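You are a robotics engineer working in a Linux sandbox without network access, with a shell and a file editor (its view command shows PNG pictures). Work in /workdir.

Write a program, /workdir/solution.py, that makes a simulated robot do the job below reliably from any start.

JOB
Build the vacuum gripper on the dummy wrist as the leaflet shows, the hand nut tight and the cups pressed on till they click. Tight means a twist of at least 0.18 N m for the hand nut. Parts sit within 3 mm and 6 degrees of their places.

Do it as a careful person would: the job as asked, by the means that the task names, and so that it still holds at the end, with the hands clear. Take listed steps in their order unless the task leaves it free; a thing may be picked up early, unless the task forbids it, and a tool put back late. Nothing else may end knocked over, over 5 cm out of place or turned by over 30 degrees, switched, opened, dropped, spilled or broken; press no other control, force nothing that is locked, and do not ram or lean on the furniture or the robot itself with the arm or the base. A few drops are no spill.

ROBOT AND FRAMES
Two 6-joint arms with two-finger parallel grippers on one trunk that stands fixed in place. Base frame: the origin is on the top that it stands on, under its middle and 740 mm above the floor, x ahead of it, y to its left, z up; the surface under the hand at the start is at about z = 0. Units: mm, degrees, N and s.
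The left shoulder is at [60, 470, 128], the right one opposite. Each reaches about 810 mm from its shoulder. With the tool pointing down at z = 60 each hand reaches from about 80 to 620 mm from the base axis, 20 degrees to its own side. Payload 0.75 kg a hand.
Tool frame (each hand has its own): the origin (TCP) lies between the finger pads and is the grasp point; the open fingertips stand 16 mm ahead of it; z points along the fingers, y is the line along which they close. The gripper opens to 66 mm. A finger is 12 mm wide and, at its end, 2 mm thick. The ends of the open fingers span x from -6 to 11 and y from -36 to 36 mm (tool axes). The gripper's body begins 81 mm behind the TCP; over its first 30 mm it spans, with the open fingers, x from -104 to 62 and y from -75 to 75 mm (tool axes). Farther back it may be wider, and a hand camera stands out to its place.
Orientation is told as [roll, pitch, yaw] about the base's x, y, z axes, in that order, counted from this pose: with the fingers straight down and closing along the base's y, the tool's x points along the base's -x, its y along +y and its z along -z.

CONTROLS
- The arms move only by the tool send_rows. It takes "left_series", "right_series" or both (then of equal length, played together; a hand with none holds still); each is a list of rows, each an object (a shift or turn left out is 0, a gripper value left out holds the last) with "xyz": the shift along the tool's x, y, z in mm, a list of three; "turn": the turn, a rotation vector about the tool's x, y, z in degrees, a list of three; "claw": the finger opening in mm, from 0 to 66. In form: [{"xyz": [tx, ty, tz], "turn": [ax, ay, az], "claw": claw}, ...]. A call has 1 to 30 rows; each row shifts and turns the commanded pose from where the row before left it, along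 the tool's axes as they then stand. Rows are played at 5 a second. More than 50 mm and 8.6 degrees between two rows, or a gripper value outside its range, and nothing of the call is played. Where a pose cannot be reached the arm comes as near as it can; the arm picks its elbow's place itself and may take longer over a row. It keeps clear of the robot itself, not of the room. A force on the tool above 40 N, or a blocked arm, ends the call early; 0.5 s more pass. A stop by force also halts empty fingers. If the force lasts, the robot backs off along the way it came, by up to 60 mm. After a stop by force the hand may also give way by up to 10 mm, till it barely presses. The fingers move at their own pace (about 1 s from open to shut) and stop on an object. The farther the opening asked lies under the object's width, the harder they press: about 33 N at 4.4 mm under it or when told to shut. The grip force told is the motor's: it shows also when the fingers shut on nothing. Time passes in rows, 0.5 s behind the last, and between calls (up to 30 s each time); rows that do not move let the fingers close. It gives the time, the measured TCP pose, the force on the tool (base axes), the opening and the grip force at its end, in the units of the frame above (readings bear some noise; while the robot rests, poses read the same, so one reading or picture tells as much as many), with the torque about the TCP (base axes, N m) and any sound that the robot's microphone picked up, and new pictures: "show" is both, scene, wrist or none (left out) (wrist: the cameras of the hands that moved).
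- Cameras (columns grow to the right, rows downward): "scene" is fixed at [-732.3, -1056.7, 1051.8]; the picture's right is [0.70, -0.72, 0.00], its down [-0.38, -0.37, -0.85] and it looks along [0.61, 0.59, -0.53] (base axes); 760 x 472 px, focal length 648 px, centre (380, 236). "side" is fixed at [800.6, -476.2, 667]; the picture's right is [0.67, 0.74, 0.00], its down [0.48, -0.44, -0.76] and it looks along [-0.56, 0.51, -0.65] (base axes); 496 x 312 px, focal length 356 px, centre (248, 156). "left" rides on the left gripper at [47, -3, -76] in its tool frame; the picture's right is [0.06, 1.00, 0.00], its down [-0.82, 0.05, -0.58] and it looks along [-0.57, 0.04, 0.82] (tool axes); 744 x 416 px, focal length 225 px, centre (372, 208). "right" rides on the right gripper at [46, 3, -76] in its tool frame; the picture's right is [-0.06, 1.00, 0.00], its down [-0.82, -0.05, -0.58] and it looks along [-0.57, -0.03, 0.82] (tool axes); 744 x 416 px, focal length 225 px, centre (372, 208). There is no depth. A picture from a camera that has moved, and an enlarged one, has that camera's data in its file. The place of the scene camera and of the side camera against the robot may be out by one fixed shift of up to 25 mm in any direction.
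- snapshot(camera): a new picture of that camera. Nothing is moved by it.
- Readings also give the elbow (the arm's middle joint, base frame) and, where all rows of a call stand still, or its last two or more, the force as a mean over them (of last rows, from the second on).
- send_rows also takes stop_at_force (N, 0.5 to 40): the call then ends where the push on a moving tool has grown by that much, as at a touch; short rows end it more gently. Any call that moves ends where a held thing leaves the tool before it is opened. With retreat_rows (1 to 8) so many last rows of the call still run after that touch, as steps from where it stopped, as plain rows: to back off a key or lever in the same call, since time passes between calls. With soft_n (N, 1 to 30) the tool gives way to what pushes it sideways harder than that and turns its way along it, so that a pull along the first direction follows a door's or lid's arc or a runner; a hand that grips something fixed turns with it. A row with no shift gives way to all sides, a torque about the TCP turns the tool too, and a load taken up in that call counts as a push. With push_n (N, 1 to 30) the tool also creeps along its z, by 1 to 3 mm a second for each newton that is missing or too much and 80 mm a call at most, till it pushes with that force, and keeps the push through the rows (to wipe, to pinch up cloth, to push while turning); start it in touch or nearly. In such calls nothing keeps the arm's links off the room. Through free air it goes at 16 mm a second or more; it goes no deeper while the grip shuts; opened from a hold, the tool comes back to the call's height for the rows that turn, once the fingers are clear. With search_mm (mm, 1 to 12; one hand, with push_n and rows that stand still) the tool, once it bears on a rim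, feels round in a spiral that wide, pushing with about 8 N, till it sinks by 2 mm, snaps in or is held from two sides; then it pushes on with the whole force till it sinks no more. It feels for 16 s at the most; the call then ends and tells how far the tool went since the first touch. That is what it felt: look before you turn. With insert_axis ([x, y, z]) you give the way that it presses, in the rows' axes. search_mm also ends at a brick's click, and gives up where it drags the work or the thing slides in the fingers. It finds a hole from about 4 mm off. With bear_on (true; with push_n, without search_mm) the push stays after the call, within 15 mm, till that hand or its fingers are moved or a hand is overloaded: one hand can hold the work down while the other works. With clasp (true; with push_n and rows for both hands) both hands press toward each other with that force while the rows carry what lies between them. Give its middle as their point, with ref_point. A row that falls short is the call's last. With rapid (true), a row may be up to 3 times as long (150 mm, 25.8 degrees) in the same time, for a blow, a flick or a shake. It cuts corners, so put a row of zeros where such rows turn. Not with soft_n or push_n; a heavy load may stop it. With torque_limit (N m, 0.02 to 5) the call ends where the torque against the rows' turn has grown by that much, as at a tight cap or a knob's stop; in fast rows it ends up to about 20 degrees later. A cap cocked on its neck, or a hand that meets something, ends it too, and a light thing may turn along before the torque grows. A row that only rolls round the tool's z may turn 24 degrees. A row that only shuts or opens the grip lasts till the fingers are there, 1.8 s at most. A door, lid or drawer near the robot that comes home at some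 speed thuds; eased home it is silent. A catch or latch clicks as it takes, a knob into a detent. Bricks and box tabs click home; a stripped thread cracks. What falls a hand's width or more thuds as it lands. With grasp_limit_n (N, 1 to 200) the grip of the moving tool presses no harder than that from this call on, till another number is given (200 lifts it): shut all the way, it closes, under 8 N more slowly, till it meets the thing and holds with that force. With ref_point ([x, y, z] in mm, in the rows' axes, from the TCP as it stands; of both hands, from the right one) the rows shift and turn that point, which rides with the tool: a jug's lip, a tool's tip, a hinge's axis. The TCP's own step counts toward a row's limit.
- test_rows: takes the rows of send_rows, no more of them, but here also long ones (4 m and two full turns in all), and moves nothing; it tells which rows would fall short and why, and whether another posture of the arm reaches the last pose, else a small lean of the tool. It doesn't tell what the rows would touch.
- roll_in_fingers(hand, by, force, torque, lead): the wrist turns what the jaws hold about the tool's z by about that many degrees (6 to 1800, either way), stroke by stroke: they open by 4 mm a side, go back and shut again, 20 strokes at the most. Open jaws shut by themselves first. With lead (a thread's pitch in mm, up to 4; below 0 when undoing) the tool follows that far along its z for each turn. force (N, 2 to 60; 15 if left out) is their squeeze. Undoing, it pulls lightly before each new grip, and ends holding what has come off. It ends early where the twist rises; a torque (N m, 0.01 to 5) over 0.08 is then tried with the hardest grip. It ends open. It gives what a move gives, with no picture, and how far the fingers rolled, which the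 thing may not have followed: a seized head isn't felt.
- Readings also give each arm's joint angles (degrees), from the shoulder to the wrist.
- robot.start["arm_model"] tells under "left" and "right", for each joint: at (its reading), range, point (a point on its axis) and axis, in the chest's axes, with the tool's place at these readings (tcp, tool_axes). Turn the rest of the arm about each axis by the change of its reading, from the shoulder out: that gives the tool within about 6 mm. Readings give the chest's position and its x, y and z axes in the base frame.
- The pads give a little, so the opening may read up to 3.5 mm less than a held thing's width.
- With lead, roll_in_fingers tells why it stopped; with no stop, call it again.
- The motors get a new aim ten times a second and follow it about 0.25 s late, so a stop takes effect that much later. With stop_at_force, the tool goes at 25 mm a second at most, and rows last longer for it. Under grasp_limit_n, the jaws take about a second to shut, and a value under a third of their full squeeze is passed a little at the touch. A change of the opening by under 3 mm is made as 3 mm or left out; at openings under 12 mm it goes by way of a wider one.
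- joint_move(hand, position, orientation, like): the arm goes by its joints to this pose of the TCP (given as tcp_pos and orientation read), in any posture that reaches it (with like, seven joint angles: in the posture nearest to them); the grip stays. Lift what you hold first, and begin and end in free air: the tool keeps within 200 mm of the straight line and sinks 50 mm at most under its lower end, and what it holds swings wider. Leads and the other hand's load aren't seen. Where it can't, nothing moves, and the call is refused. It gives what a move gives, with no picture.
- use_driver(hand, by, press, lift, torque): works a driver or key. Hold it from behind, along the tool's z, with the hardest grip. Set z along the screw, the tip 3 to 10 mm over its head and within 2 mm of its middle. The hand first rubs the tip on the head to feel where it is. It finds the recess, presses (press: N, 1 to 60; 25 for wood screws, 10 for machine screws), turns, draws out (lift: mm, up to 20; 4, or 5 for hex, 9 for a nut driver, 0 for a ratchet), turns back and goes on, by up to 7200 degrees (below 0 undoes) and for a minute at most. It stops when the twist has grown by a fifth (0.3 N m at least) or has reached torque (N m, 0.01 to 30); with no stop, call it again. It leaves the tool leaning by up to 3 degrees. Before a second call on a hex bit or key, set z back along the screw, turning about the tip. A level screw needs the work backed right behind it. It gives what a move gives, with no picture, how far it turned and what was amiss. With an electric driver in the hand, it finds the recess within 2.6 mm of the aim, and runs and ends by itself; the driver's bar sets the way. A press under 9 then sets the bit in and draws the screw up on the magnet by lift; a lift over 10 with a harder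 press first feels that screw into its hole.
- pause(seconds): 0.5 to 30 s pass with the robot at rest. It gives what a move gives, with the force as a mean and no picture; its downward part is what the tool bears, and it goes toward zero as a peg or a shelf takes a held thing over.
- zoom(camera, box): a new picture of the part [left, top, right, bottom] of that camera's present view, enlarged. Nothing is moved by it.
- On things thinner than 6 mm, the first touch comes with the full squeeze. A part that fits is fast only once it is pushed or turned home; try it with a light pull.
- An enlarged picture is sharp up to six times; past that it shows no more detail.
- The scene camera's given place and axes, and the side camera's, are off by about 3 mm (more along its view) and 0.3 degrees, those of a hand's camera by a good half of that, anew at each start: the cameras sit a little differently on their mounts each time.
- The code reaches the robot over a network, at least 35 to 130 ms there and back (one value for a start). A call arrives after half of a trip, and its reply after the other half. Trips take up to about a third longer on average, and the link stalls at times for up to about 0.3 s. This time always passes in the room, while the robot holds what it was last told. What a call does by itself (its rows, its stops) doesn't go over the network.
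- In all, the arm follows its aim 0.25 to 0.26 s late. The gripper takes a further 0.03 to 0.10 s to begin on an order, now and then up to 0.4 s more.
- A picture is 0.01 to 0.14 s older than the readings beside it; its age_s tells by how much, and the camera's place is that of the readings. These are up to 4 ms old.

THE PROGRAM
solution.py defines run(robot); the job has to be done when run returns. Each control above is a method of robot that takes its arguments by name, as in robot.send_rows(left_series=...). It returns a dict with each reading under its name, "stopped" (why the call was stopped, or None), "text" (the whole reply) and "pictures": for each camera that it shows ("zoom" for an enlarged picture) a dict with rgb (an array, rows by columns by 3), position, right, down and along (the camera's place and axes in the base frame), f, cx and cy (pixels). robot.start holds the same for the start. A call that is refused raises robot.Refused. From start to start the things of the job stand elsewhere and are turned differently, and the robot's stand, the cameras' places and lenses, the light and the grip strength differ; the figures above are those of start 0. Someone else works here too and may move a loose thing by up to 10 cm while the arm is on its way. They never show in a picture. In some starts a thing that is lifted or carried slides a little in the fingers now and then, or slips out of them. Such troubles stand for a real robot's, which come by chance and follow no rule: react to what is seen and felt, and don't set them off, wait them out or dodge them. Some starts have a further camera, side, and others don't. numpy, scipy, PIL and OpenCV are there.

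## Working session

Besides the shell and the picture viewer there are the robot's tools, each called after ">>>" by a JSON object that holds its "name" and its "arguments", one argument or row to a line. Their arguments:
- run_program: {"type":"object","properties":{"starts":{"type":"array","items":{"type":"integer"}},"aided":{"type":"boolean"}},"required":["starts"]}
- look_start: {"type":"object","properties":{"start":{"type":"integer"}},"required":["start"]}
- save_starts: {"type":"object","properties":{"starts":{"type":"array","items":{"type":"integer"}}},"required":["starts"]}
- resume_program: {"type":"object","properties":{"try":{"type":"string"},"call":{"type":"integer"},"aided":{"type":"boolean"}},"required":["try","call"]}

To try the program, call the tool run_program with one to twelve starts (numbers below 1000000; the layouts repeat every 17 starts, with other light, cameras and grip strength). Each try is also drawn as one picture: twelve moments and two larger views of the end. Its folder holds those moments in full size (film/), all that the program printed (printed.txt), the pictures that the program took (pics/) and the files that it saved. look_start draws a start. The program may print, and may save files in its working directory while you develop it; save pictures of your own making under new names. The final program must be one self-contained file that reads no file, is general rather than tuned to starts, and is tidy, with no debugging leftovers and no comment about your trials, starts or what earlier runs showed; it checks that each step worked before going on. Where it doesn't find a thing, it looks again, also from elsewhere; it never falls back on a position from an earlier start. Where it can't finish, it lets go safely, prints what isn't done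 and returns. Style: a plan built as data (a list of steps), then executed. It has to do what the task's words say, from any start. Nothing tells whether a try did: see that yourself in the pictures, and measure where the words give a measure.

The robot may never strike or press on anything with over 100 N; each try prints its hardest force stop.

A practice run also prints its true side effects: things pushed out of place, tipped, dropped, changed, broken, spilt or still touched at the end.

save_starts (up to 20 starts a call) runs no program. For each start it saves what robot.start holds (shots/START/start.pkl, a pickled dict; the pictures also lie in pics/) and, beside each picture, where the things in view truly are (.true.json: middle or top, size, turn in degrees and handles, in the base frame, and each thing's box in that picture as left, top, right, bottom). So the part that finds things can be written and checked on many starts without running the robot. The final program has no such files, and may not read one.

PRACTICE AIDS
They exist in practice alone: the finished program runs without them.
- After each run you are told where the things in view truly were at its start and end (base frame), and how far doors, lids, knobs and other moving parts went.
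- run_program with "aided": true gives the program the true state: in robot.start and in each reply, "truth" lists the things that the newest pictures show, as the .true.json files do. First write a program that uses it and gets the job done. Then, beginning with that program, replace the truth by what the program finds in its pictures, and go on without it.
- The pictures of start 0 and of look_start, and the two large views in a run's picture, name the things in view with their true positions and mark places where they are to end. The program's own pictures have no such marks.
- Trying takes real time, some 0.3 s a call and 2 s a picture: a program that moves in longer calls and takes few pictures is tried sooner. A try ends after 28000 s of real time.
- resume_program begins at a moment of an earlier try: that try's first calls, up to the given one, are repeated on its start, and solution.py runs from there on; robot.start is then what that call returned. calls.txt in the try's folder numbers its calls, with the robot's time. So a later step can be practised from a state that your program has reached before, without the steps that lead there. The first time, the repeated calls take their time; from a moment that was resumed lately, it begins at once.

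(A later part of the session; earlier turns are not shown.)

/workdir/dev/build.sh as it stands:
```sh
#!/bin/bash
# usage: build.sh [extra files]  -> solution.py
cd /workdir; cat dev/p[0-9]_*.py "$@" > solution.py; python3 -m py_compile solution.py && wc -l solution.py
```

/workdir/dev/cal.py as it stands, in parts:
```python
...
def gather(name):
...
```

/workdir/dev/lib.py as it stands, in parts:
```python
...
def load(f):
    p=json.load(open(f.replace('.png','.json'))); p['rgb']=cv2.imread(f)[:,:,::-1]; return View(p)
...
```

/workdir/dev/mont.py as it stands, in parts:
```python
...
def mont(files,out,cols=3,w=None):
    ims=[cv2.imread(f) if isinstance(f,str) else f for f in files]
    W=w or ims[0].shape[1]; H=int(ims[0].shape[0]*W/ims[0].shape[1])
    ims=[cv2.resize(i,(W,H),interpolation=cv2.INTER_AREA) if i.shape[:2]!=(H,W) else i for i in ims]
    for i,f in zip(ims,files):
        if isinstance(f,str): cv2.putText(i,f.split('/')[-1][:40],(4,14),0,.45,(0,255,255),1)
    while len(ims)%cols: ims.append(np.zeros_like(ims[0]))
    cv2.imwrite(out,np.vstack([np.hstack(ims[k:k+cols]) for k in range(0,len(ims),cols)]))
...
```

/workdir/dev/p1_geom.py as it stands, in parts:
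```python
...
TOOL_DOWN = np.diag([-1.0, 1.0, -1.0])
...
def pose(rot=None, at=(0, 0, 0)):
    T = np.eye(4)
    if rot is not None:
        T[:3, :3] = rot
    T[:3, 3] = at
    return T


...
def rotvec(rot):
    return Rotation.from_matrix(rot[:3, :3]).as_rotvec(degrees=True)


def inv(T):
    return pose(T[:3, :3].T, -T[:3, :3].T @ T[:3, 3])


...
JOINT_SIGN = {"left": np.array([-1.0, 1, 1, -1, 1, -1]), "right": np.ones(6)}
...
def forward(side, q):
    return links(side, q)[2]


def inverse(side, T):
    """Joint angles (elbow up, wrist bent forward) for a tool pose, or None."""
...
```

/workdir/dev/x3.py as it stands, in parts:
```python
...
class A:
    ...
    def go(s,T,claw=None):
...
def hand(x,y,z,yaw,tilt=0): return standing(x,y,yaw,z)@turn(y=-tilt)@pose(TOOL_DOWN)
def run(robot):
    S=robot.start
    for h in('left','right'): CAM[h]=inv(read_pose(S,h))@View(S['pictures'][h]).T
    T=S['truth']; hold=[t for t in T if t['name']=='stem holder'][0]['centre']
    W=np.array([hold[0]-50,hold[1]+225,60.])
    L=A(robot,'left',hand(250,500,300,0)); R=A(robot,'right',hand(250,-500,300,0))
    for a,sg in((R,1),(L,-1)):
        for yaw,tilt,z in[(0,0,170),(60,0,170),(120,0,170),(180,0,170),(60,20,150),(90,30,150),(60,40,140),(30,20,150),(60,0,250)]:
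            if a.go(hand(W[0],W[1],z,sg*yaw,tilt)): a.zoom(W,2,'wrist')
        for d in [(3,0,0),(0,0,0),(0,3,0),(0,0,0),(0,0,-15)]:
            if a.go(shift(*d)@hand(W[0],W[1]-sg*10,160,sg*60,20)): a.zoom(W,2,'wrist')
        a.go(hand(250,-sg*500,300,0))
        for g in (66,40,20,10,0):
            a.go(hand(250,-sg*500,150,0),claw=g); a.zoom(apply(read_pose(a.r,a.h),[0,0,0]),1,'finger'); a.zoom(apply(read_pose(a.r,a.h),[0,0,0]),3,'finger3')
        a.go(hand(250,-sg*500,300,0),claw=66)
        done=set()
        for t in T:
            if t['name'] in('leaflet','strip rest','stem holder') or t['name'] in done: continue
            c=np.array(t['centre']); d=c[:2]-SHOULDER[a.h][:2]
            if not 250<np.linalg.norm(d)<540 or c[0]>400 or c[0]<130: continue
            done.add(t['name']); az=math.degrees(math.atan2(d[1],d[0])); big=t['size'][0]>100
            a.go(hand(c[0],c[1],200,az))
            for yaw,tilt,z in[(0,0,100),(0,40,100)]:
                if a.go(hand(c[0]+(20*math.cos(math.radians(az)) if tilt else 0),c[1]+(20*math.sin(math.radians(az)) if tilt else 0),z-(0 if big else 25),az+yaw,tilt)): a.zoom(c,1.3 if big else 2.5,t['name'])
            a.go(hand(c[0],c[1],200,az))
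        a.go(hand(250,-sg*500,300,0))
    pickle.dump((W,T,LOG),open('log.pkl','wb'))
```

View /workdir/pics/m.png

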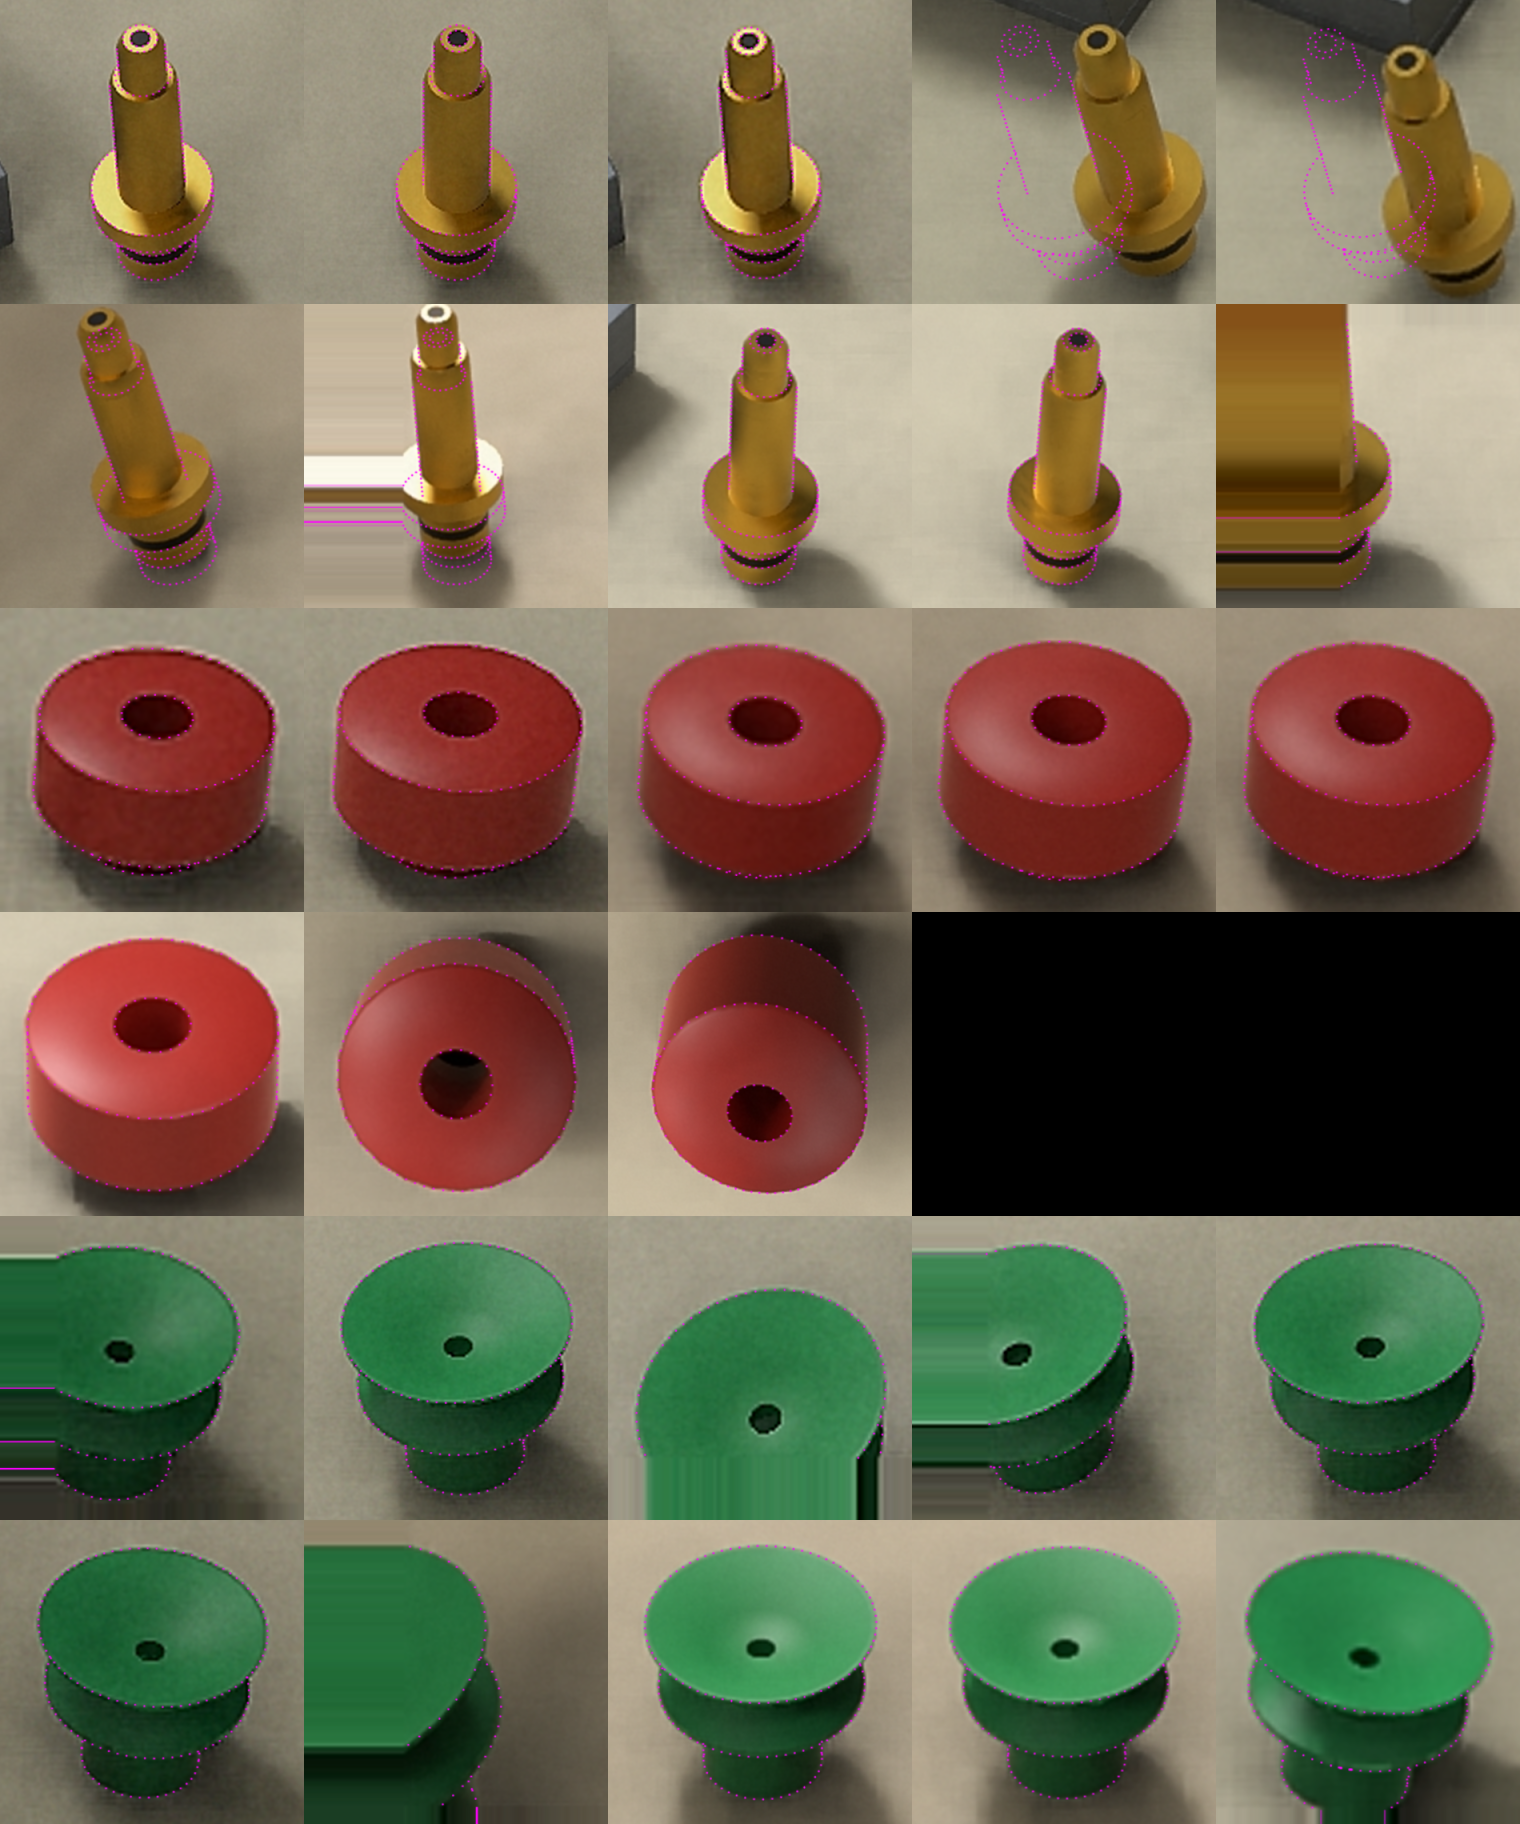

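```bash
cd /workdir; cat > dev/t2.py <<'E'
from dev.cal import *
P0['wrist'].update({'L': 109.75, 'W': 89.72, 'H': 7.7, 'f0': 33, 'rp': 25.1,'sz': 10.6, 'sr': 4.0, 'sx': 45.2, 'sy': 35.1,'str': 3.85})
def read_pose(r,h): return pose(Rotation.from_euler('xyz',r[h+'_orientation'],degrees=True).as_matrix()@TOOL_DOWN,r[h+'_tcp_pos'])
obs=[o for o in gather('wrist') if o['hand']]
for o in obs:
    l=o['log']; h=l['h']; Tr=read_pose(l['r'],h); E=o['X0']@inv(o['X']); Tt=E@Tr
    qr,qt,qc=inverse(h,Tr),inverse(h,Tt),inverse(h,l['cmd'])
    if qt is None: qt=qr*np.nan
    print(o['run'][-2:],h[0],'q',np.round(qr).astype(int),'dp',(Tt-Tr)[:3,3].round(1),'dr',rotvec(E).round(1),'dq',(qt-qr).round(1),'lag',(qr-qc).round(1))
print(np.delete(l['r'][h+'_joint angles'],2)*JOINT_SIGN[h],qr, inv(Tr)@o['v'].T)
E
python3 -m dev.t2; python3 - <<'E'
from dev.lib import *
W,T,LOG=pickle.load(open('runs/008_start12/log.pkl','rb'))
ims=[]
for i in (14,18,15,21):
    im=LOG[i]['pic']['rgb'][:,:,::-1]; im=(255*(im/255.)**.5).astype(np.uint8); ims.append(im); print(LOG[i]['r']['right_finger_gap'],{k:v for k,v in LOG[i]['pic'].items() if k in('f','cx','cy')})
mont(ims,'pics/m.png',2)
E
```

```text
t0 r q [ 64  46  30   0 105  63] dp [  3.4 -13.1   0.4] dr [-1.9 -1.1  2.1] dq [-0.2 -3.   5.5 -1.9 -1.3 -2.8] lag [ 0.1  0.2  0.9 -0.1 -0.2 -0.4]
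t0 r q [ 63  48  29   0 105   4] dp [  2.4 -12.9   0.2] dr [-1.8 -1.   2.1] dq [-0.2 -3.3  6.2 -1.9 -1.8 -2.6] lag [-0.   1.4  0.5 -0.1 -0.   0.5]
t0 r q [ 63  48  29   0 105 -56] dp [  1.8 -13.8   0.6] dr [-1.8 -0.8  2.1] dq [-0.2 -3.6  6.7 -1.6 -1.8 -2.6] lag [-0.   1.3  0.4 -0.1  0.2  0.4]
t0 r q [  63   47   31    0  104 -116] dp [  1.4 -14.6   0.5] dr [-2.  -0.8  2.1] dq [-0.2 -3.6  6.6 -1.8 -1.6 -2.6] lag [-0.1  1.2  1.8 -0.  -0.7  0.4]
t0 r q [64 27 72 -2 64  4] dp [  2.5 -11.8  -1. ] dr [-2.2 -1.7  2.8] dq [-0.3 -1.2  2.  -1.6  0.3 -3. ] lag [-0.1  2.1 -0.1 -0.1  0.4 -0. ]
t0 r q [ 58  24  80  19  54 -40] dp [ -0.3 -11.4  -2.8] dr [-2.  -1.7  3.3] dq [-0.3 -0.9  1.4 -1.4  1.2 -3.3] lag [ 0.2  1.9  0.3 -0.7 -0.1  0.6]
t0 r q [64 18 95 -5 30  8] dp [ 0.8 -9.8 -1.6] dr [-2.4 -2.1  2.9] dq [-0.4 -1.   1.4 -0.7  0.7 -3.8] lag [-0.2  1.9  0.   0.7  0.3 -0.8]
t0 r q [ 68  28  69 -13  69  41] dp [  4.  -11.8   0.8] dr [-2.4 -1.7  2.3] dq [-0.2 -1.3  2.2 -1.9  0.2 -2.5] lag [-0.1 -0.   1.7  0.  -0.6  0. ]
t0 r q [63 25 73 -1 64  4] dp [  2.6 -11.8  -0.8] dr [-2.2 -1.6  2.8] dq [-0.3 -1.2  1.8 -1.6  0.5 -3. ] lag [ 0.1  1.9  0.2 -0.2  0.2  0.4]
t0 r q [63 25 74 -1 64  4] dp [  2.7 -11.7  -0.9] dr [-2.2 -1.6  2.8] dq [-0.3 -1.2  1.9 -1.6  0.4 -3. ] lag [-0.   1.8  0.3 -0.1  0.1  0.2]
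t0 r q [63 25 73 -1 64  4] dp [  2.7 -11.7  -0.9] dr [-2.1 -1.7  2.8] dq [-0.3 -1.2  1.9 -1.6  0.3 -3. ] lag [-0.1  1.2  1.1 -0.1 -0.2  0.1]
t0 r q [63 25 73 -1 64  4] dp [  2.6 -11.6  -0.9] dr [-2.2 -1.7  2.8] dq [-0.3 -1.2  1.9 -1.6  0.4 -3. ] lag [ 0.1  1.7  0.2 -0.2  0.   0.3]
t0 r q [63 25 76 -1 61  4] dp [  2.7 -11.6  -0.6] dr [-2.2 -1.6  2.9] dq [-0.3 -1.1  1.7 -1.5  0.5 -3.1] lag [ 0.1  1.4  0.2 -0.2  0.2  0.2]
t0 l q [-62  33  54   0  95 -61] dp [ 0.4 -6.3  1.3] dr [0.4 0.9 1.2] dq [-0.   2.4 -4.4 -0.6  2.8 -1.3] lag [-0.2  0.   1.2 -0.1  0.3  0.1]
t0 l q [-62  33  54   0  94  -2] dp [ 1.5 -6.   1.7] dr [0.3 0.9 1.2] dq [ 0.1  2.5 -4.6 -0.7  2.8 -1.2] lag [-0.1  0.2  0.9  0.1 -0.3 -0.4]
t0 l q [-61  33  54   0  94  58] dp [ 1.1 -6.6  1.6] dr [0.2 0.9 1.2] dq [ 0.   2.5 -4.6 -0.7  2.7 -1.3] lag [-0.   0.3  0.8  0.  -0.2 -0.3]
t0 l q [-61  33  53   0  94 118] dp [ 0.5 -7.3  1.9] dr [0.3 0.6 1.2] dq [-0.2  2.5 -4.7 -0.4  2.7 -1.4] lag [-0.   0.4  0.8  0.  -0.2 -0.5]
t0 l q [-62  20  83   1  59  -2] dp [ 1.4 -5.7  0.3] dr [0.1 1.2 1.3] dq [ 0.1  1.5 -2.5 -0.7  1.7 -1.1] lag [ 0.1  1.8  0.2  0.1  0.3 -0.1]
t0 l q [-55  17  90 -21  52  44] dp [ 1.2 -7.   0.6] dr [0.2 1.5 0.9] dq [-0.1  1.6 -2.5 -0.4  1.6 -1.6] lag [-0.2  1.8  0.1  0.7  0.3 -0.6]
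t0 l q [-62  11 104   2  26  -3] dp [ 2.  -5.7 -0.5] dr [-0.   1.5  1.2] dq [ 0.   1.3 -2.  -0.7  1.4 -1.1] lag [ 0.2  1.5  0.4 -0.7  0.2  0.5]
t0 l q [-66  20  81  13  64 -40] dp [ 1.1 -5.3  0.3] dr [-0.   1.   1.5] dq [ 0.1  1.5 -2.5 -0.7  1.7 -1. ] lag [ 0.1  0.1  1.2 -0.2 -0.5  0.1]
t0 l q [-62  43  20   0 118  -2] dp [ 1.  -5.4  2.5] dr [0.2 0.7 1. ] dq [nan nan nan nan nan nan] lag [-0.1 -0.5  2.7  0.1 -1.1 -0.5]
t0 l q [-61  18  84   1  61  -1] dp [ 1.3 -5.9  0.6] dr [0.1 1.2 1.2] dq [ 0.1  1.5 -2.5 -0.7  1.7 -1.1] lag [-0.4  1.8 -0.   0.2  0.4 -0.6]
t0 l q [-61  18  84   1  60  -1] dp [ 1.4 -5.7  0.3] dr [0.  1.2 1.2] dq [ 0.1  1.5 -2.4 -0.7  1.6 -1.1] lag [ 0.   1.7  0.2  0.1  0.3 -0.3]
t0 l q [-61  17  85   1  60  -1] dp [ 1.2 -5.9  0.2] dr [0.1 1.2 1.3] dq [ 0.   1.5 -2.4 -0.7  1.6 -1.2] lag [-0.2  1.7  0.2  0.2  0.2 -0.5]
t0 l q [-61  17  85   1  60  -1] dp [ 1.3 -5.7  0.4] dr [0.1 1.2 1.3] dq [ 0.1  1.4 -2.4 -0.7  1.6 -1.1] lag [-0.   1.2  0.8  0.1  0.  -0.3]
t0 l q [-61  17  86   1  58  -1] dp [ 1.5 -5.8  0.4] dr [0.1 1.2 1.3] dq [ 0.1  1.5 -2.4 -0.7  1.6 -1.1] lag [ 0.   0.6  0.   0.2  0.5 -0.2]
12 r q [61 31 57  0 93 61] dp [ 5.8 -6.3 -0.2] dr [-2.6 -5.7 -0.7] dq [ 1.6 -1.1  2.  -6.2 -1.3  2.2] lag [ 0.4  0.5  0.4 -0.   0.3 -0.3]
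12 r q [61 31 57  0 93  1] dp [ 4.  -3.4 -0.5] dr [-2.6 -5.7 -0.7] dq [ 1.9 -0.6  1.3 -6.2 -0.9  2.5] lag [ 0.1  0.9  0.4  0.  -0.1  0.3]
12 r q [ 61  31  57   0  93 -59] dp [ 1.3 -3.3 -0.7] dr [-2.7 -5.5 -0.7] dq [ 2.1 -0.8  1.7 -6.1 -1.   2.8] lag [0.1 0.9 0.5 0.1 0.1 0.4]
12 r q [  61   31   57    0   93 -119] dp [-0.9 -5.8 -0.3] dr [-2.8 -5.8 -0.7] dq [ 2.3 -1.6  2.9 -6.4 -1.4  3. ] lag [0.1 0.9 0.4 0.1 0.1 0.4]
12 r q [61 18 86  0 58  1] dp [ 1.2 -1.4  0.6] dr [-2.1 -4.8  1.2] dq [ 1.9 -0.4  0.7 -6.1 -0.6  2.3] lag [-0.1  1.9  0.1  0.   0.1 -0.3]
12 r q [ 54  16  92  21  51 -46] dp [-4.3 -3.3 -5. ] dr [-3.3 -3.7  1.7] dq [ 2.  -0.4  0.6 -6.1 -0.2  2.3] lag [ 0.1  1.7  0.2 -0.6 -0.   0.6]
12 r q [ 61  10 106  -1  26   2] dp [-7.   2.5  1.9] dr [-1.6 -3.6  2.9] dq [ 1.8 -0.4  0.5 -5.5 -0.3  1.6] lag [-0.1  1.7  0.1  0.5  0.3 -0.5]
12 r q [ 65  19  83 -12  63  39] dp [ 3.6 -0.7  5.1] dr [-1.3 -5.2  1.1] dq [ 1.6 -0.6  0.9 -6.1 -0.7  2.2] lag [-0.1  0.2  1.1  0.4 -0.4 -0.2]
12 r q [ 61  37  32   0 112   1] dp [ 2.3 -2.9 -0.5] dr [-2.4 -5.3 -2.9] dq [ 1.9 -1.3  2.6 -6.2 -1.5  2.7] lag [ 0.2 -0.3  2.3 -0.2 -1.1  0.4]
12 r q [60 16 86  0 60  1] dp [ 1.8 -1.6  0.5] dr [-2.2 -4.8  1.1] dq [ 1.8 -0.4  0.7 -6.1 -0.6  2.2] lag [ 0.1  1.9 -0.2  0.   0.6  0.5]
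12 r q [60 16 87  0 60  1] dp [ 1.7 -1.8  0.5] dr [-2.1 -4.8  1.1] dq [ 1.8 -0.4  0.8 -6.  -0.7  2.2] lag [-0.1  1.9  0.1  0.2  0.4  0.3]
12 r q [61 16 87  0 60  1] dp [ 1.8 -1.8  0.6] dr [-2.1 -4.8  1.1] dq [ 1.8 -0.4  0.7 -6.1 -0.7  2.2] lag [-0.   1.3  0.7  0.3  0.2  0.3]
12 r q [60 16 87  0 60  1] dp [ 1.8 -1.7  0.5] dr [-2.1 -4.8  1.1] dq [ 1.8 -0.4  0.7 -6.1 -0.7  2.2] lag [0.1 1.8 0.1 0.3 0.4 0.5]
12 r q [60 16 88  0 57  1] dp [ 1.3 -1.6  0.5] dr [-2.1 -4.7  1.3] dq [ 1.8 -0.4  0.7 -6.  -0.6  2.1] lag [ 0.   1.2 -0.1  0.3  0.6  0.3]
12 l q [-65  28  70   2  64  -5] dp [ 4.1 -2.9 -3.9] dr [1.1 2.6 0.6] dq [ 0.9  2.6 -3.9 -2.1  3.4  0.7] lag [-0.1  0.4  1.2  0.  -0.2 -0.1]
12 l q [-59  26  77 -18  55  39] dp [ 3.7 -4.4 -2.5] dr [0.7 2.7 0. ] dq [ 0.8  2.5 -3.8 -1.7  3.5  0. ] lag [-0.1  2.1 -0.3  0.5  0.5 -0.4]
12 l q [-65  19  93   6  30  -9] dp [ 7.4 -2.8 -6.1] dr [1.2 2.4 1.2] dq [ 1.   2.2 -3.2 -2.7  3.1  1.3] lag [ 0.2  1.8  0.1 -0.4  0.2  0.7]
12 l q [-68  30  65  13  70 -41] dp [ 5.1 -2.4 -4.4] dr [1.1 2.3 1. ] dq [ 1.   2.7 -4.3 -2.   3.4  0.9] lag [ 0.1  0.2  1.3 -0.  -0.4  0.3]
12 l q [-64  27  69   1  66  -4] dp [ 4.1 -2.8 -3.9] dr [1.  2.6 0.5] dq [ 1.   2.6 -3.9 -2.1  3.4  0.7] lag [-0.   2.1 -0.2  0.1  0.5 -0.2]
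12 l q [-64  27  70   1  65  -4] dp [ 4.  -3.  -3.9] dr [1.  2.6 0.5] dq [ 0.9  2.6 -3.9 -2.1  3.4  0.7] lag [ 0.2  2.1 -0.2  0.   0.5  0. ]
12 l q [-64  27  71   1  65  -4] dp [ 4.  -2.9 -3.8] dr [1.  2.6 0.5] dq [ 1.   2.5 -3.8 -2.1  3.4  0.7] lag [ 0.   2.2 -0.2  0.1  0.6 -0.1]
12 l q [-64  27  71   1  65  -4] dp [ 3.9 -3.  -3.8] dr [1.  2.6 0.5] dq [ 0.9  2.5 -3.9 -2.1  3.4  0.7] lag [0.2 1.5 0.7 0.  0.2 0. ]
12 l q [-64  27  72   1  63  -4] dp [ 4.2 -3.2 -3.8] dr [1.  2.6 0.6] dq [ 0.9  2.6 -3.9 -2.1  3.4  0.7] lag [ 0.2  1.1 -0.2 -0.1  0.7  0.2]
[-63.7  26.6  72.2   1.4  63.   -4.2] [-63.74  26.54  72.23   1.43  62.98  -4.2 ] [[  0.06  -0.82  -0.58  46.76]
 [  1.     0.05   0.03  -3.33]
 [ -0.    -0.58   0.82 -76.45]
 [  0.     0.     0.     1.  ]]
66.1 {'f': 225.2, 'cx': 372.0, 'cy': 208.0}
20.1 {'f': 225.2, 'cx': 372.0, 'cy': 208.0}
66.1 {'f': 675.6, 'cx': 365.1, 'cy': 251.8}
9.9 {'f': 675.6, 'cx': 365.1, 'cy': 251.8}
```

View /workdir/pics/m.png

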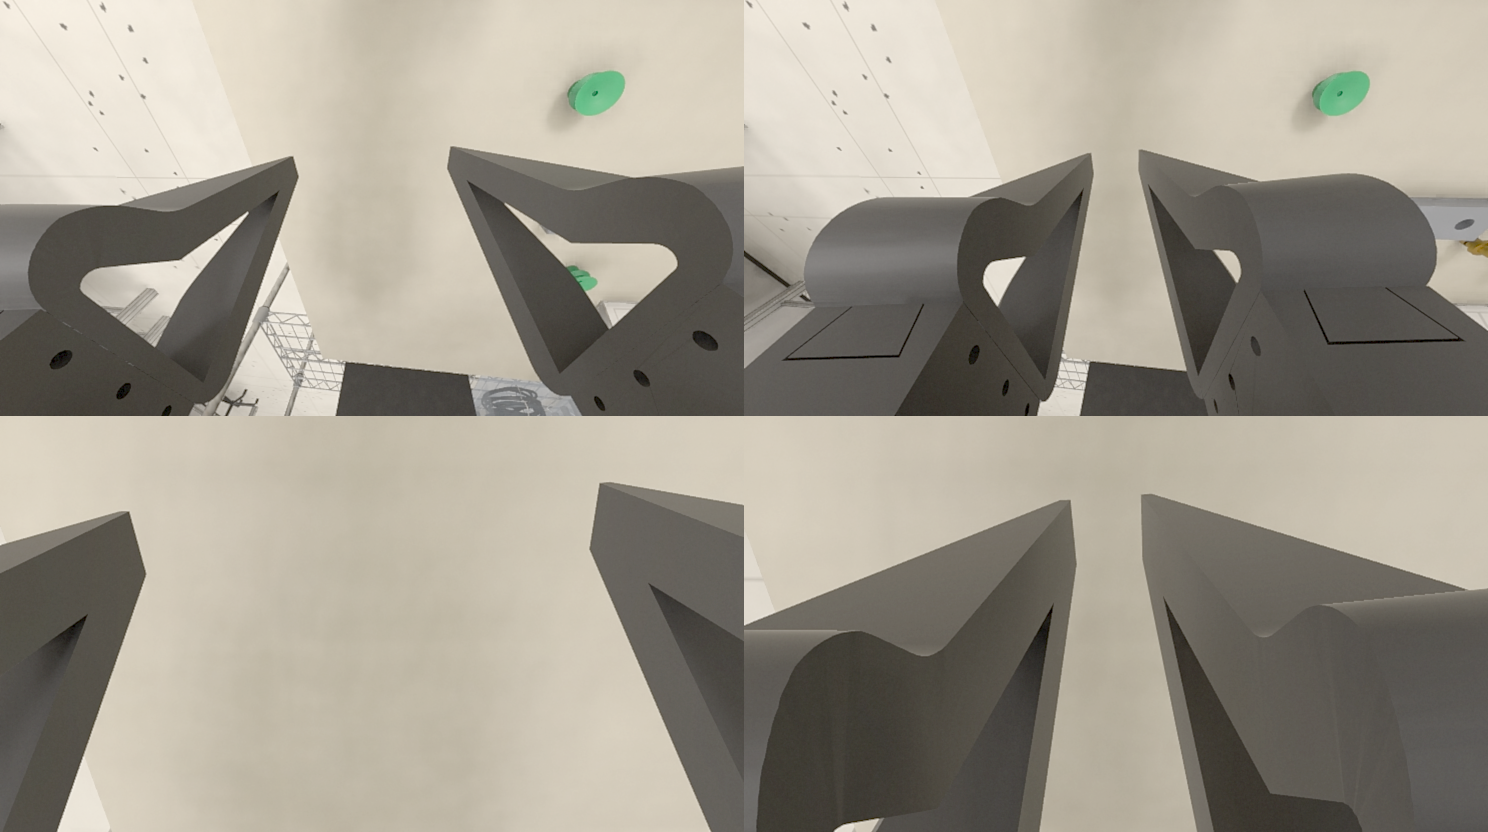

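```bash
cd /workdir; python3 - <<'E'
s=open('dev/x3.py').read()
s=s[:s.index('def run(')]
s+='''
def run(robot):
    rng=np.random.default_rng(0)
    L=A(robot,'left',hand(330,170,220,-50,15)); R=A(robot,'right',hand(330,-170,220,50,15))
    home={'left':inverse('left',hand(380,140,150,-45,15)),'right':inverse('right',hand(380,-140,150,45,15))}
    for a in(L,R): a.go(forward(a.h,home[a.h]))
    out=[]
    def step(tag,dqs,tail=0):
        ser={}
        for a in(L,R):
            rows=[]
            for dq in dqs:
                N=forward(a.h,home[a.h]+dq); D=inv(a.cmd)@N; a.cmd=N
                rows.append({'xyz':[float(x) for x in D[:3,3]],'turn':[float(x) for x in rotvec(D)]})
            ser[a.h+'_series']=rows+[{}]*tail
        r=robot.send_rows(**ser)
        out.append((tag,np.array(dqs),{h:(inverse(h,read_pose(r,h))-home[h],r[h+'_contact_force'],r[h+'_tcp_pos']) for h in home},r['time']))
    one=np.ones(6); sg=np.array([1,1,1,1,-1,1.])
    # ramps of all joints
    x=0
    for d,n in((.1,25),(-.1,30)):
        for i in range(n): x+=d; step('ramp',[x*sg*np.array([.5,1,1,1,1,1])])
    # preload then arrive
    for k in range(10):
        t=rng.uniform(-.3,.3,6); step('pre',[t-2.2*sg*np.array([.4,1,1,.7,.7,.7])],1); step('arr',[t-1.0*sg*np.array([.4,1,1,.7,.7,.7]),t])
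    for k in range(10):
        t=rng.uniform(-.3,.3,6); w=sg*np.array([.4,1,1,.7,.7,.7]); step('slow',[t-2.2*w,t-2.2*w]+[t-s*w for s in(1.2,.8,.5,.25)]+[t])
    for k in range(10):
        t=rng.uniform(-.3,.3,6); w=sg*np.array([.35,1,.9,.6,.6,.6]); step('dither',[t+s*w for s in(2,2,-1.7,-1.7,1.4,1.4,-1.2,-1.2,1,1,-.8,-.8,.5,-.3,0)])
    pickle.dump(out,open('log.pkl','wb'))
'''
open('dev/x4.py','w').write(s)
E
dev/build.sh dev/x4.py
```

```text
421 solution.py
```

>>> {"name": "run_program", "arguments": {
  "starts": [6]
}}

```text
start 6: the program crashed; ended at 90 s after 90 calls; force stops 0; side effects: none; picture: runs/009_start6/film.png
truly, at the start (base frame, mm): wrist adapter middle [393.0, -172.0, 8.0], turned -69.0 degrees; vacuum manifold middle [322.0, 44.0, 11.0], turned -74.0 degrees; cup stem middle [95.0, -229.0, 26.0], turned 163.0 degrees; cup stem middle [155.0, -176.0, 26.0], turned -22.0 degrees; cup stem middle [229.0, -483.0, 26.0], turned 57.0 degrees; cup stem middle [226.0, -411.0, 26.0], turned 157.0 degrees; clamp strip middle [203.0, 238.0, 18.0], turned -80.0 degrees; hand nut middle [94.0, 210.0, 9.0], turned 48.0 degrees; suction cup middle [391.0, -292.0, 12.0], turned 90.0 degrees; suction cup middle [228.0, -363.0, 12.0], turned -5.0 degrees; suction cup middle [113.0, -107.0, 12.0], turned -12.0 degrees; suction cup middle [221.0, -226.0, 12.0], turned 144.0 degrees; stem holder middle [305.0, -355.0, 9.0], turned -90.0 degrees; leaflet middle [572.0, -163.0, 133.0], turned -96.0 degrees; strip rest middle [203.0, 238.0, 7.0], turned -80.0 degrees
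truly, at the end (base frame, mm): wrist adapter middle [393.0, -172.0, 8.0], turned -69.0 degrees; vacuum manifold middle [322.0, 44.0, 11.0], turned -74.0 degrees; cup stem middle [95.0, -229.0, 26.0], turned 163.0 degrees; cup stem middle [155.0, -176.0, 26.0], turned -22.0 degrees; cup stem middle [229.0, -483.0, 26.0], turned 57.0 degrees; cup stem middle [226.0, -411.0, 26.0], turned 157.0 degrees; clamp strip middle [203.0, 238.0, 18.0], turned -80.0 degrees; hand nut middle [94.0, 210.0, 9.0], turned 48.0 degrees; suction cup middle [391.0, -292.0, 12.0], turned 90.0 degrees; suction cup middle [228.0, -363.0, 12.0], turned -5.0 degrees; suction cup middle [113.0, -107.0, 12.0], turned -12.0 degrees; suction cup middle [221.0, -226.0, 12.0], turned 144.0 degrees; leaflet middle [572.0, -163.0, 133.0], turned -96.0 degrees; strip rest middle [203.0, 238.0, 7.0], turned -80.0 degrees; stem holder middle [305.0, -355.0, 9.0], turned -90.0 degrees
Traceback (most recent call last):
  File "solution.py", line 420, in run
    t=rng.uniform(-.3,.3,6); w=sg*np.array([.35,1,.9,.6,.6,.6]); step('dither',[t+s*w for s in(2,2,-1.7,-1.7,1.4,1.4,-1.2,-1.2,1,1,-.8,-.8,.5,-.3,0)])
                                                                 ~~~~^^^^^^^^^^^^^^^^^^^^^^^^^^^^^^^^^^^^^^^^^^^^^^^^^^^^^^^^^^^^^^^^^^^^^^^^^^^^^^^^^
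  File "solution.py", line 407, in step
    r=robot.send_rows(**ser)
Refused: row 3 steps farther than a row can; nothing moved
```

```bash
cd /workdir; cat > dev/plot.py <<'E'
import numpy as np,cv2
def plot(series,w=600,h=280,title=''):
    "series: list of (x,y,colour,line)"
    im=np.full((h,w,3),255,np.uint8)
    X=np.concatenate([np.asarray(s[0],float) for s in series]);Y=np.concatenate([np.asarray(s[1],float) for s in series])
    x0,x1,y0,y1=np.nanmin(X),np.nanmax(X)+1e-9,np.nanmin(Y),np.nanmax(Y)+1e-9
    f=lambda x,y:(int(40+(x-x0)/(x1-x0)*(w-50)),int(h-20-(y-y0)/(y1-y0)*(h-40)))
    st=10**np.floor(np.log10((y1-y0)/2)); st=st*2 if (y1-y0)/st>10 else st
    for y in np.arange(np.ceil(y0/st)*st,y1,st):
        cv2.line(im,f(x0,y),f(x1,y),(220,220,220)); cv2.putText(im,f'{y:.3g}' if abs(y)>1e-9 else '0',(0,f(x0,y)[1]+4),0,.35,(0,0,0))
    cv2.putText(im,f'{title}  x:{x0:.3g}..{x1:.3g}',(45,12),0,.45,(0,0,0))
    for x,y,c,l in series:
        p=[f(a,b) for a,b in zip(x,y) if np.isfinite(b)]
        for q in p: cv2.circle(im,q,2,c,-1)
        if l: cv2.polylines(im,[np.array(p)],False,c)
    return im
E
python3 - <<'E'
from dev.lib import *
from dev.plot import plot
out=pickle.load(open(sorted(glob.glob('runs/*/log.pkl'))[-1],'rb'))
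ims=[]
for j in range(6):
    c=np.array([o[1][-1][j] for o in out]); n=np.arange(len(c))
    l=np.array([o[2]['left'][0][j] for o in out]); r=np.array([o[2]['right'][0][j] for o in out])
    ims.append(plot([(n,l-c,(255,0,0),1),(n,r-c,(0,0,255),1)],900,300,f'lag j{j}'))
mont(ims,'pics/m.png',2)
for tag in('arr','slow','dither'):
  for h in('left','right'):
    d=np.array([o[2][h][0]-o[1][-1] for o in out if o[0]==tag][1:]); print(tag,h,d.mean(0),d.std(0))
E
```

```text
Traceback (most recent call last):
  File "<stdin>", line 6, in <module>
IndexError: invalid index to scalar variable.
```

View /workdir/pics/m.png

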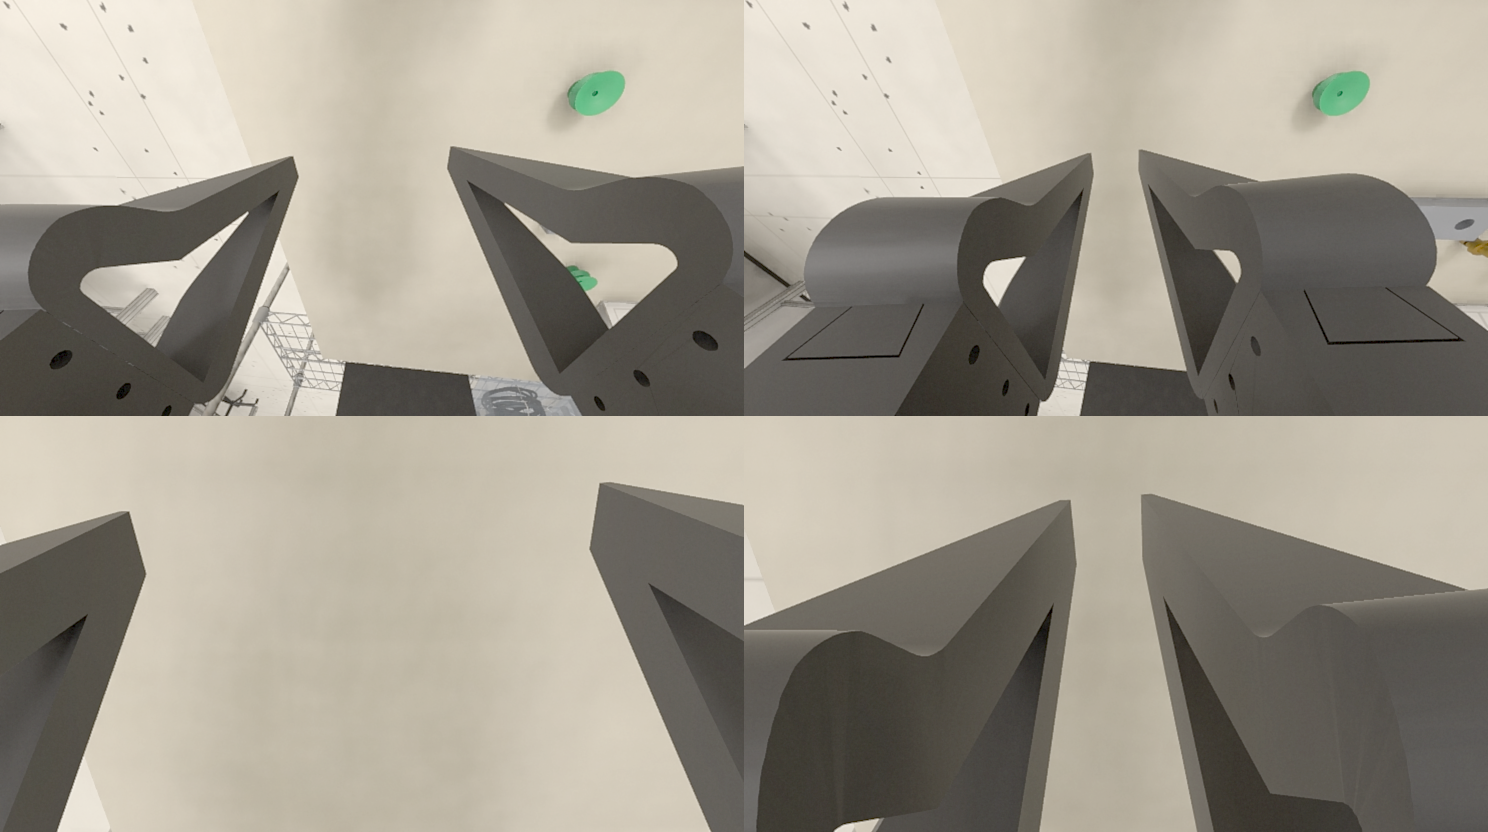

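```bash
cd /workdir; sed -i "s/for s in(2,2,-1.7,-1.7,1.4,1.4,-1.2,-1.2,1,1,-.8,-.8,.5,-.3,0)/for s in(1.8,1.8,0,-1.5,-1.5,1.3,1.3,-1.15,-1.15,1,1,-.85,-.85,.7,-.5,0)/; s/; w=sg\*np.array(\[.35,1,.9,.6,.6,.6\])/; w=np.array([.3,1,-.8,.5,.5,.5])/" dev/x4.py; dev/build.sh dev/x4.py
cat > dev/t3.py <<'E'
from dev.lib import *
from dev.plot import plot
out=pickle.load(open(sorted(glob.glob('runs/*/log.pkl'))[-1],'rb'))
ims=[]
for j in range(6):
    c=np.array([o[1][-1][j] for o in out]); n=np.arange(len(c))
    l=np.array([o[2]['left'][0][j] for o in out]); r=np.array([o[2]['right'][0][j] for o in out])
    ims.append(plot([(n,l-c,(255,0,0),1),(n,r-c,(0,0,255),1)],900,300,f'lag j{j}'))
mont(ims,'pics/m.png',2)
for tag in('arr','slow','dither'):
  for h in('left','right'):
    d=np.array([o[2][h][0]-o[1][-1] for o in out if o[0]==tag][1:]); print(tag,h,d.mean(0),d.std(0))
E
```

```text
421 solution.py
```

>>> {"name": "run_program", "arguments": {
  "starts": [6]
}}

```text
start 6: the program ran to its end; ended at 128 s after 99 calls; force stops 0; side effects: none; picture: runs/010_start6/film.png
truly, at the start (base frame, mm): wrist adapter middle [393.0, -172.0, 8.0], turned -69.0 degrees; vacuum manifold middle [322.0, 44.0, 11.0], turned -74.0 degrees; cup stem middle [95.0, -229.0, 26.0], turned 163.0 degrees; cup stem middle [155.0, -176.0, 26.0], turned -22.0 degrees; cup stem middle [229.0, -483.0, 26.0], turned 57.0 degrees; cup stem middle [226.0, -411.0, 26.0], turned 157.0 degrees; clamp strip middle [203.0, 238.0, 18.0], turned -80.0 degrees; hand nut middle [94.0, 210.0, 9.0], turned 48.0 degrees; suction cup middle [391.0, -292.0, 12.0], turned 90.0 degrees; suction cup middle [228.0, -363.0, 12.0], turned -5.0 degrees; suction cup middle [113.0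, -107.0, 12.0], turned -12.0 degrees; suction cup middle [221.0, -226.0, 12.0], turned 144.0 degrees; stem holder middle [305.0, -355.0, 9.0], turned -90.0 degrees; leaflet middle [572.0, -163.0, 133.0], turned -96.0 degrees; strip rest middle [203.0, 238.0, 7.0], turned -80.0 degrees
truly, at the end (base frame, mm): wrist adapter middle [393.0, -172.0, 8.0], turned -69.0 degrees; vacuum manifold middle [322.0, 44.0, 11.0], turned -74.0 degrees; cup stem middle [95.0, -229.0, 26.0], turned 163.0 degrees; cup stem middle [155.0, -176.0, 26.0], turned -22.0 degrees; cup stem middle [229.0, -483.0, 26.0], turned 57.0 degrees; cup stem middle [226.0, -411.0, 26.0], turned 157.0 degrees; clamp strip middle [203.0, 238.0, 18.0], turned -80.0 degrees; hand nut middle [94.0, 210.0, 9.0], turned 48.0 degrees; suction cup middle [391.0, -292.0, 12.0], turned 90.0 degrees; suction cup middle [228.0, -363.0, 12.0], turned -5.0 degrees; suction cup middle [113.0, -107.0, 12.0], turned -12.0 degrees; suction cup middle [221.0, -226.0, 12.0], turned 144.0 degrees; leaflet middle [572.0, -163.0, 133.0], turned -96.0 degrees; strip rest middle [203.0, 238.0, 7.0], turned -80.0 degrees; stem holder middle [305.0, -355.0, 9.0], turned -90.0 degrees
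```

```bash
cd /workdir; python3 -m dev.t3
```

```text
arr left [-0.15  0.09  0.19 -0.12  0.14 -0.24] [0.08 0.08 0.11 0.11 0.09 0.17]
arr right [-0.21  0.21  0.17 -0.21  0.04 -0.28] [0.07 0.12 0.18 0.12 0.23 0.14]
slow left [-0.    0.03  0.18 -0.27  0.14  0.04] [0.06 0.09 0.14 0.08 0.12 0.23]
slow right [-0.17  0.21  0.15 -0.22  0.06 -0.25] [0.06 0.07 0.11 0.08 0.14 0.2 ]
dither left [ 0.1   0.76  0.71 -0.03  0.    0.01] [0.04 0.07 0.08 0.1  0.08 0.18]
dither right [ 0.09  0.84  0.58 -0.19  0.12  0.09] [0.05 0.11 0.12 0.06 0.15 0.11]
```

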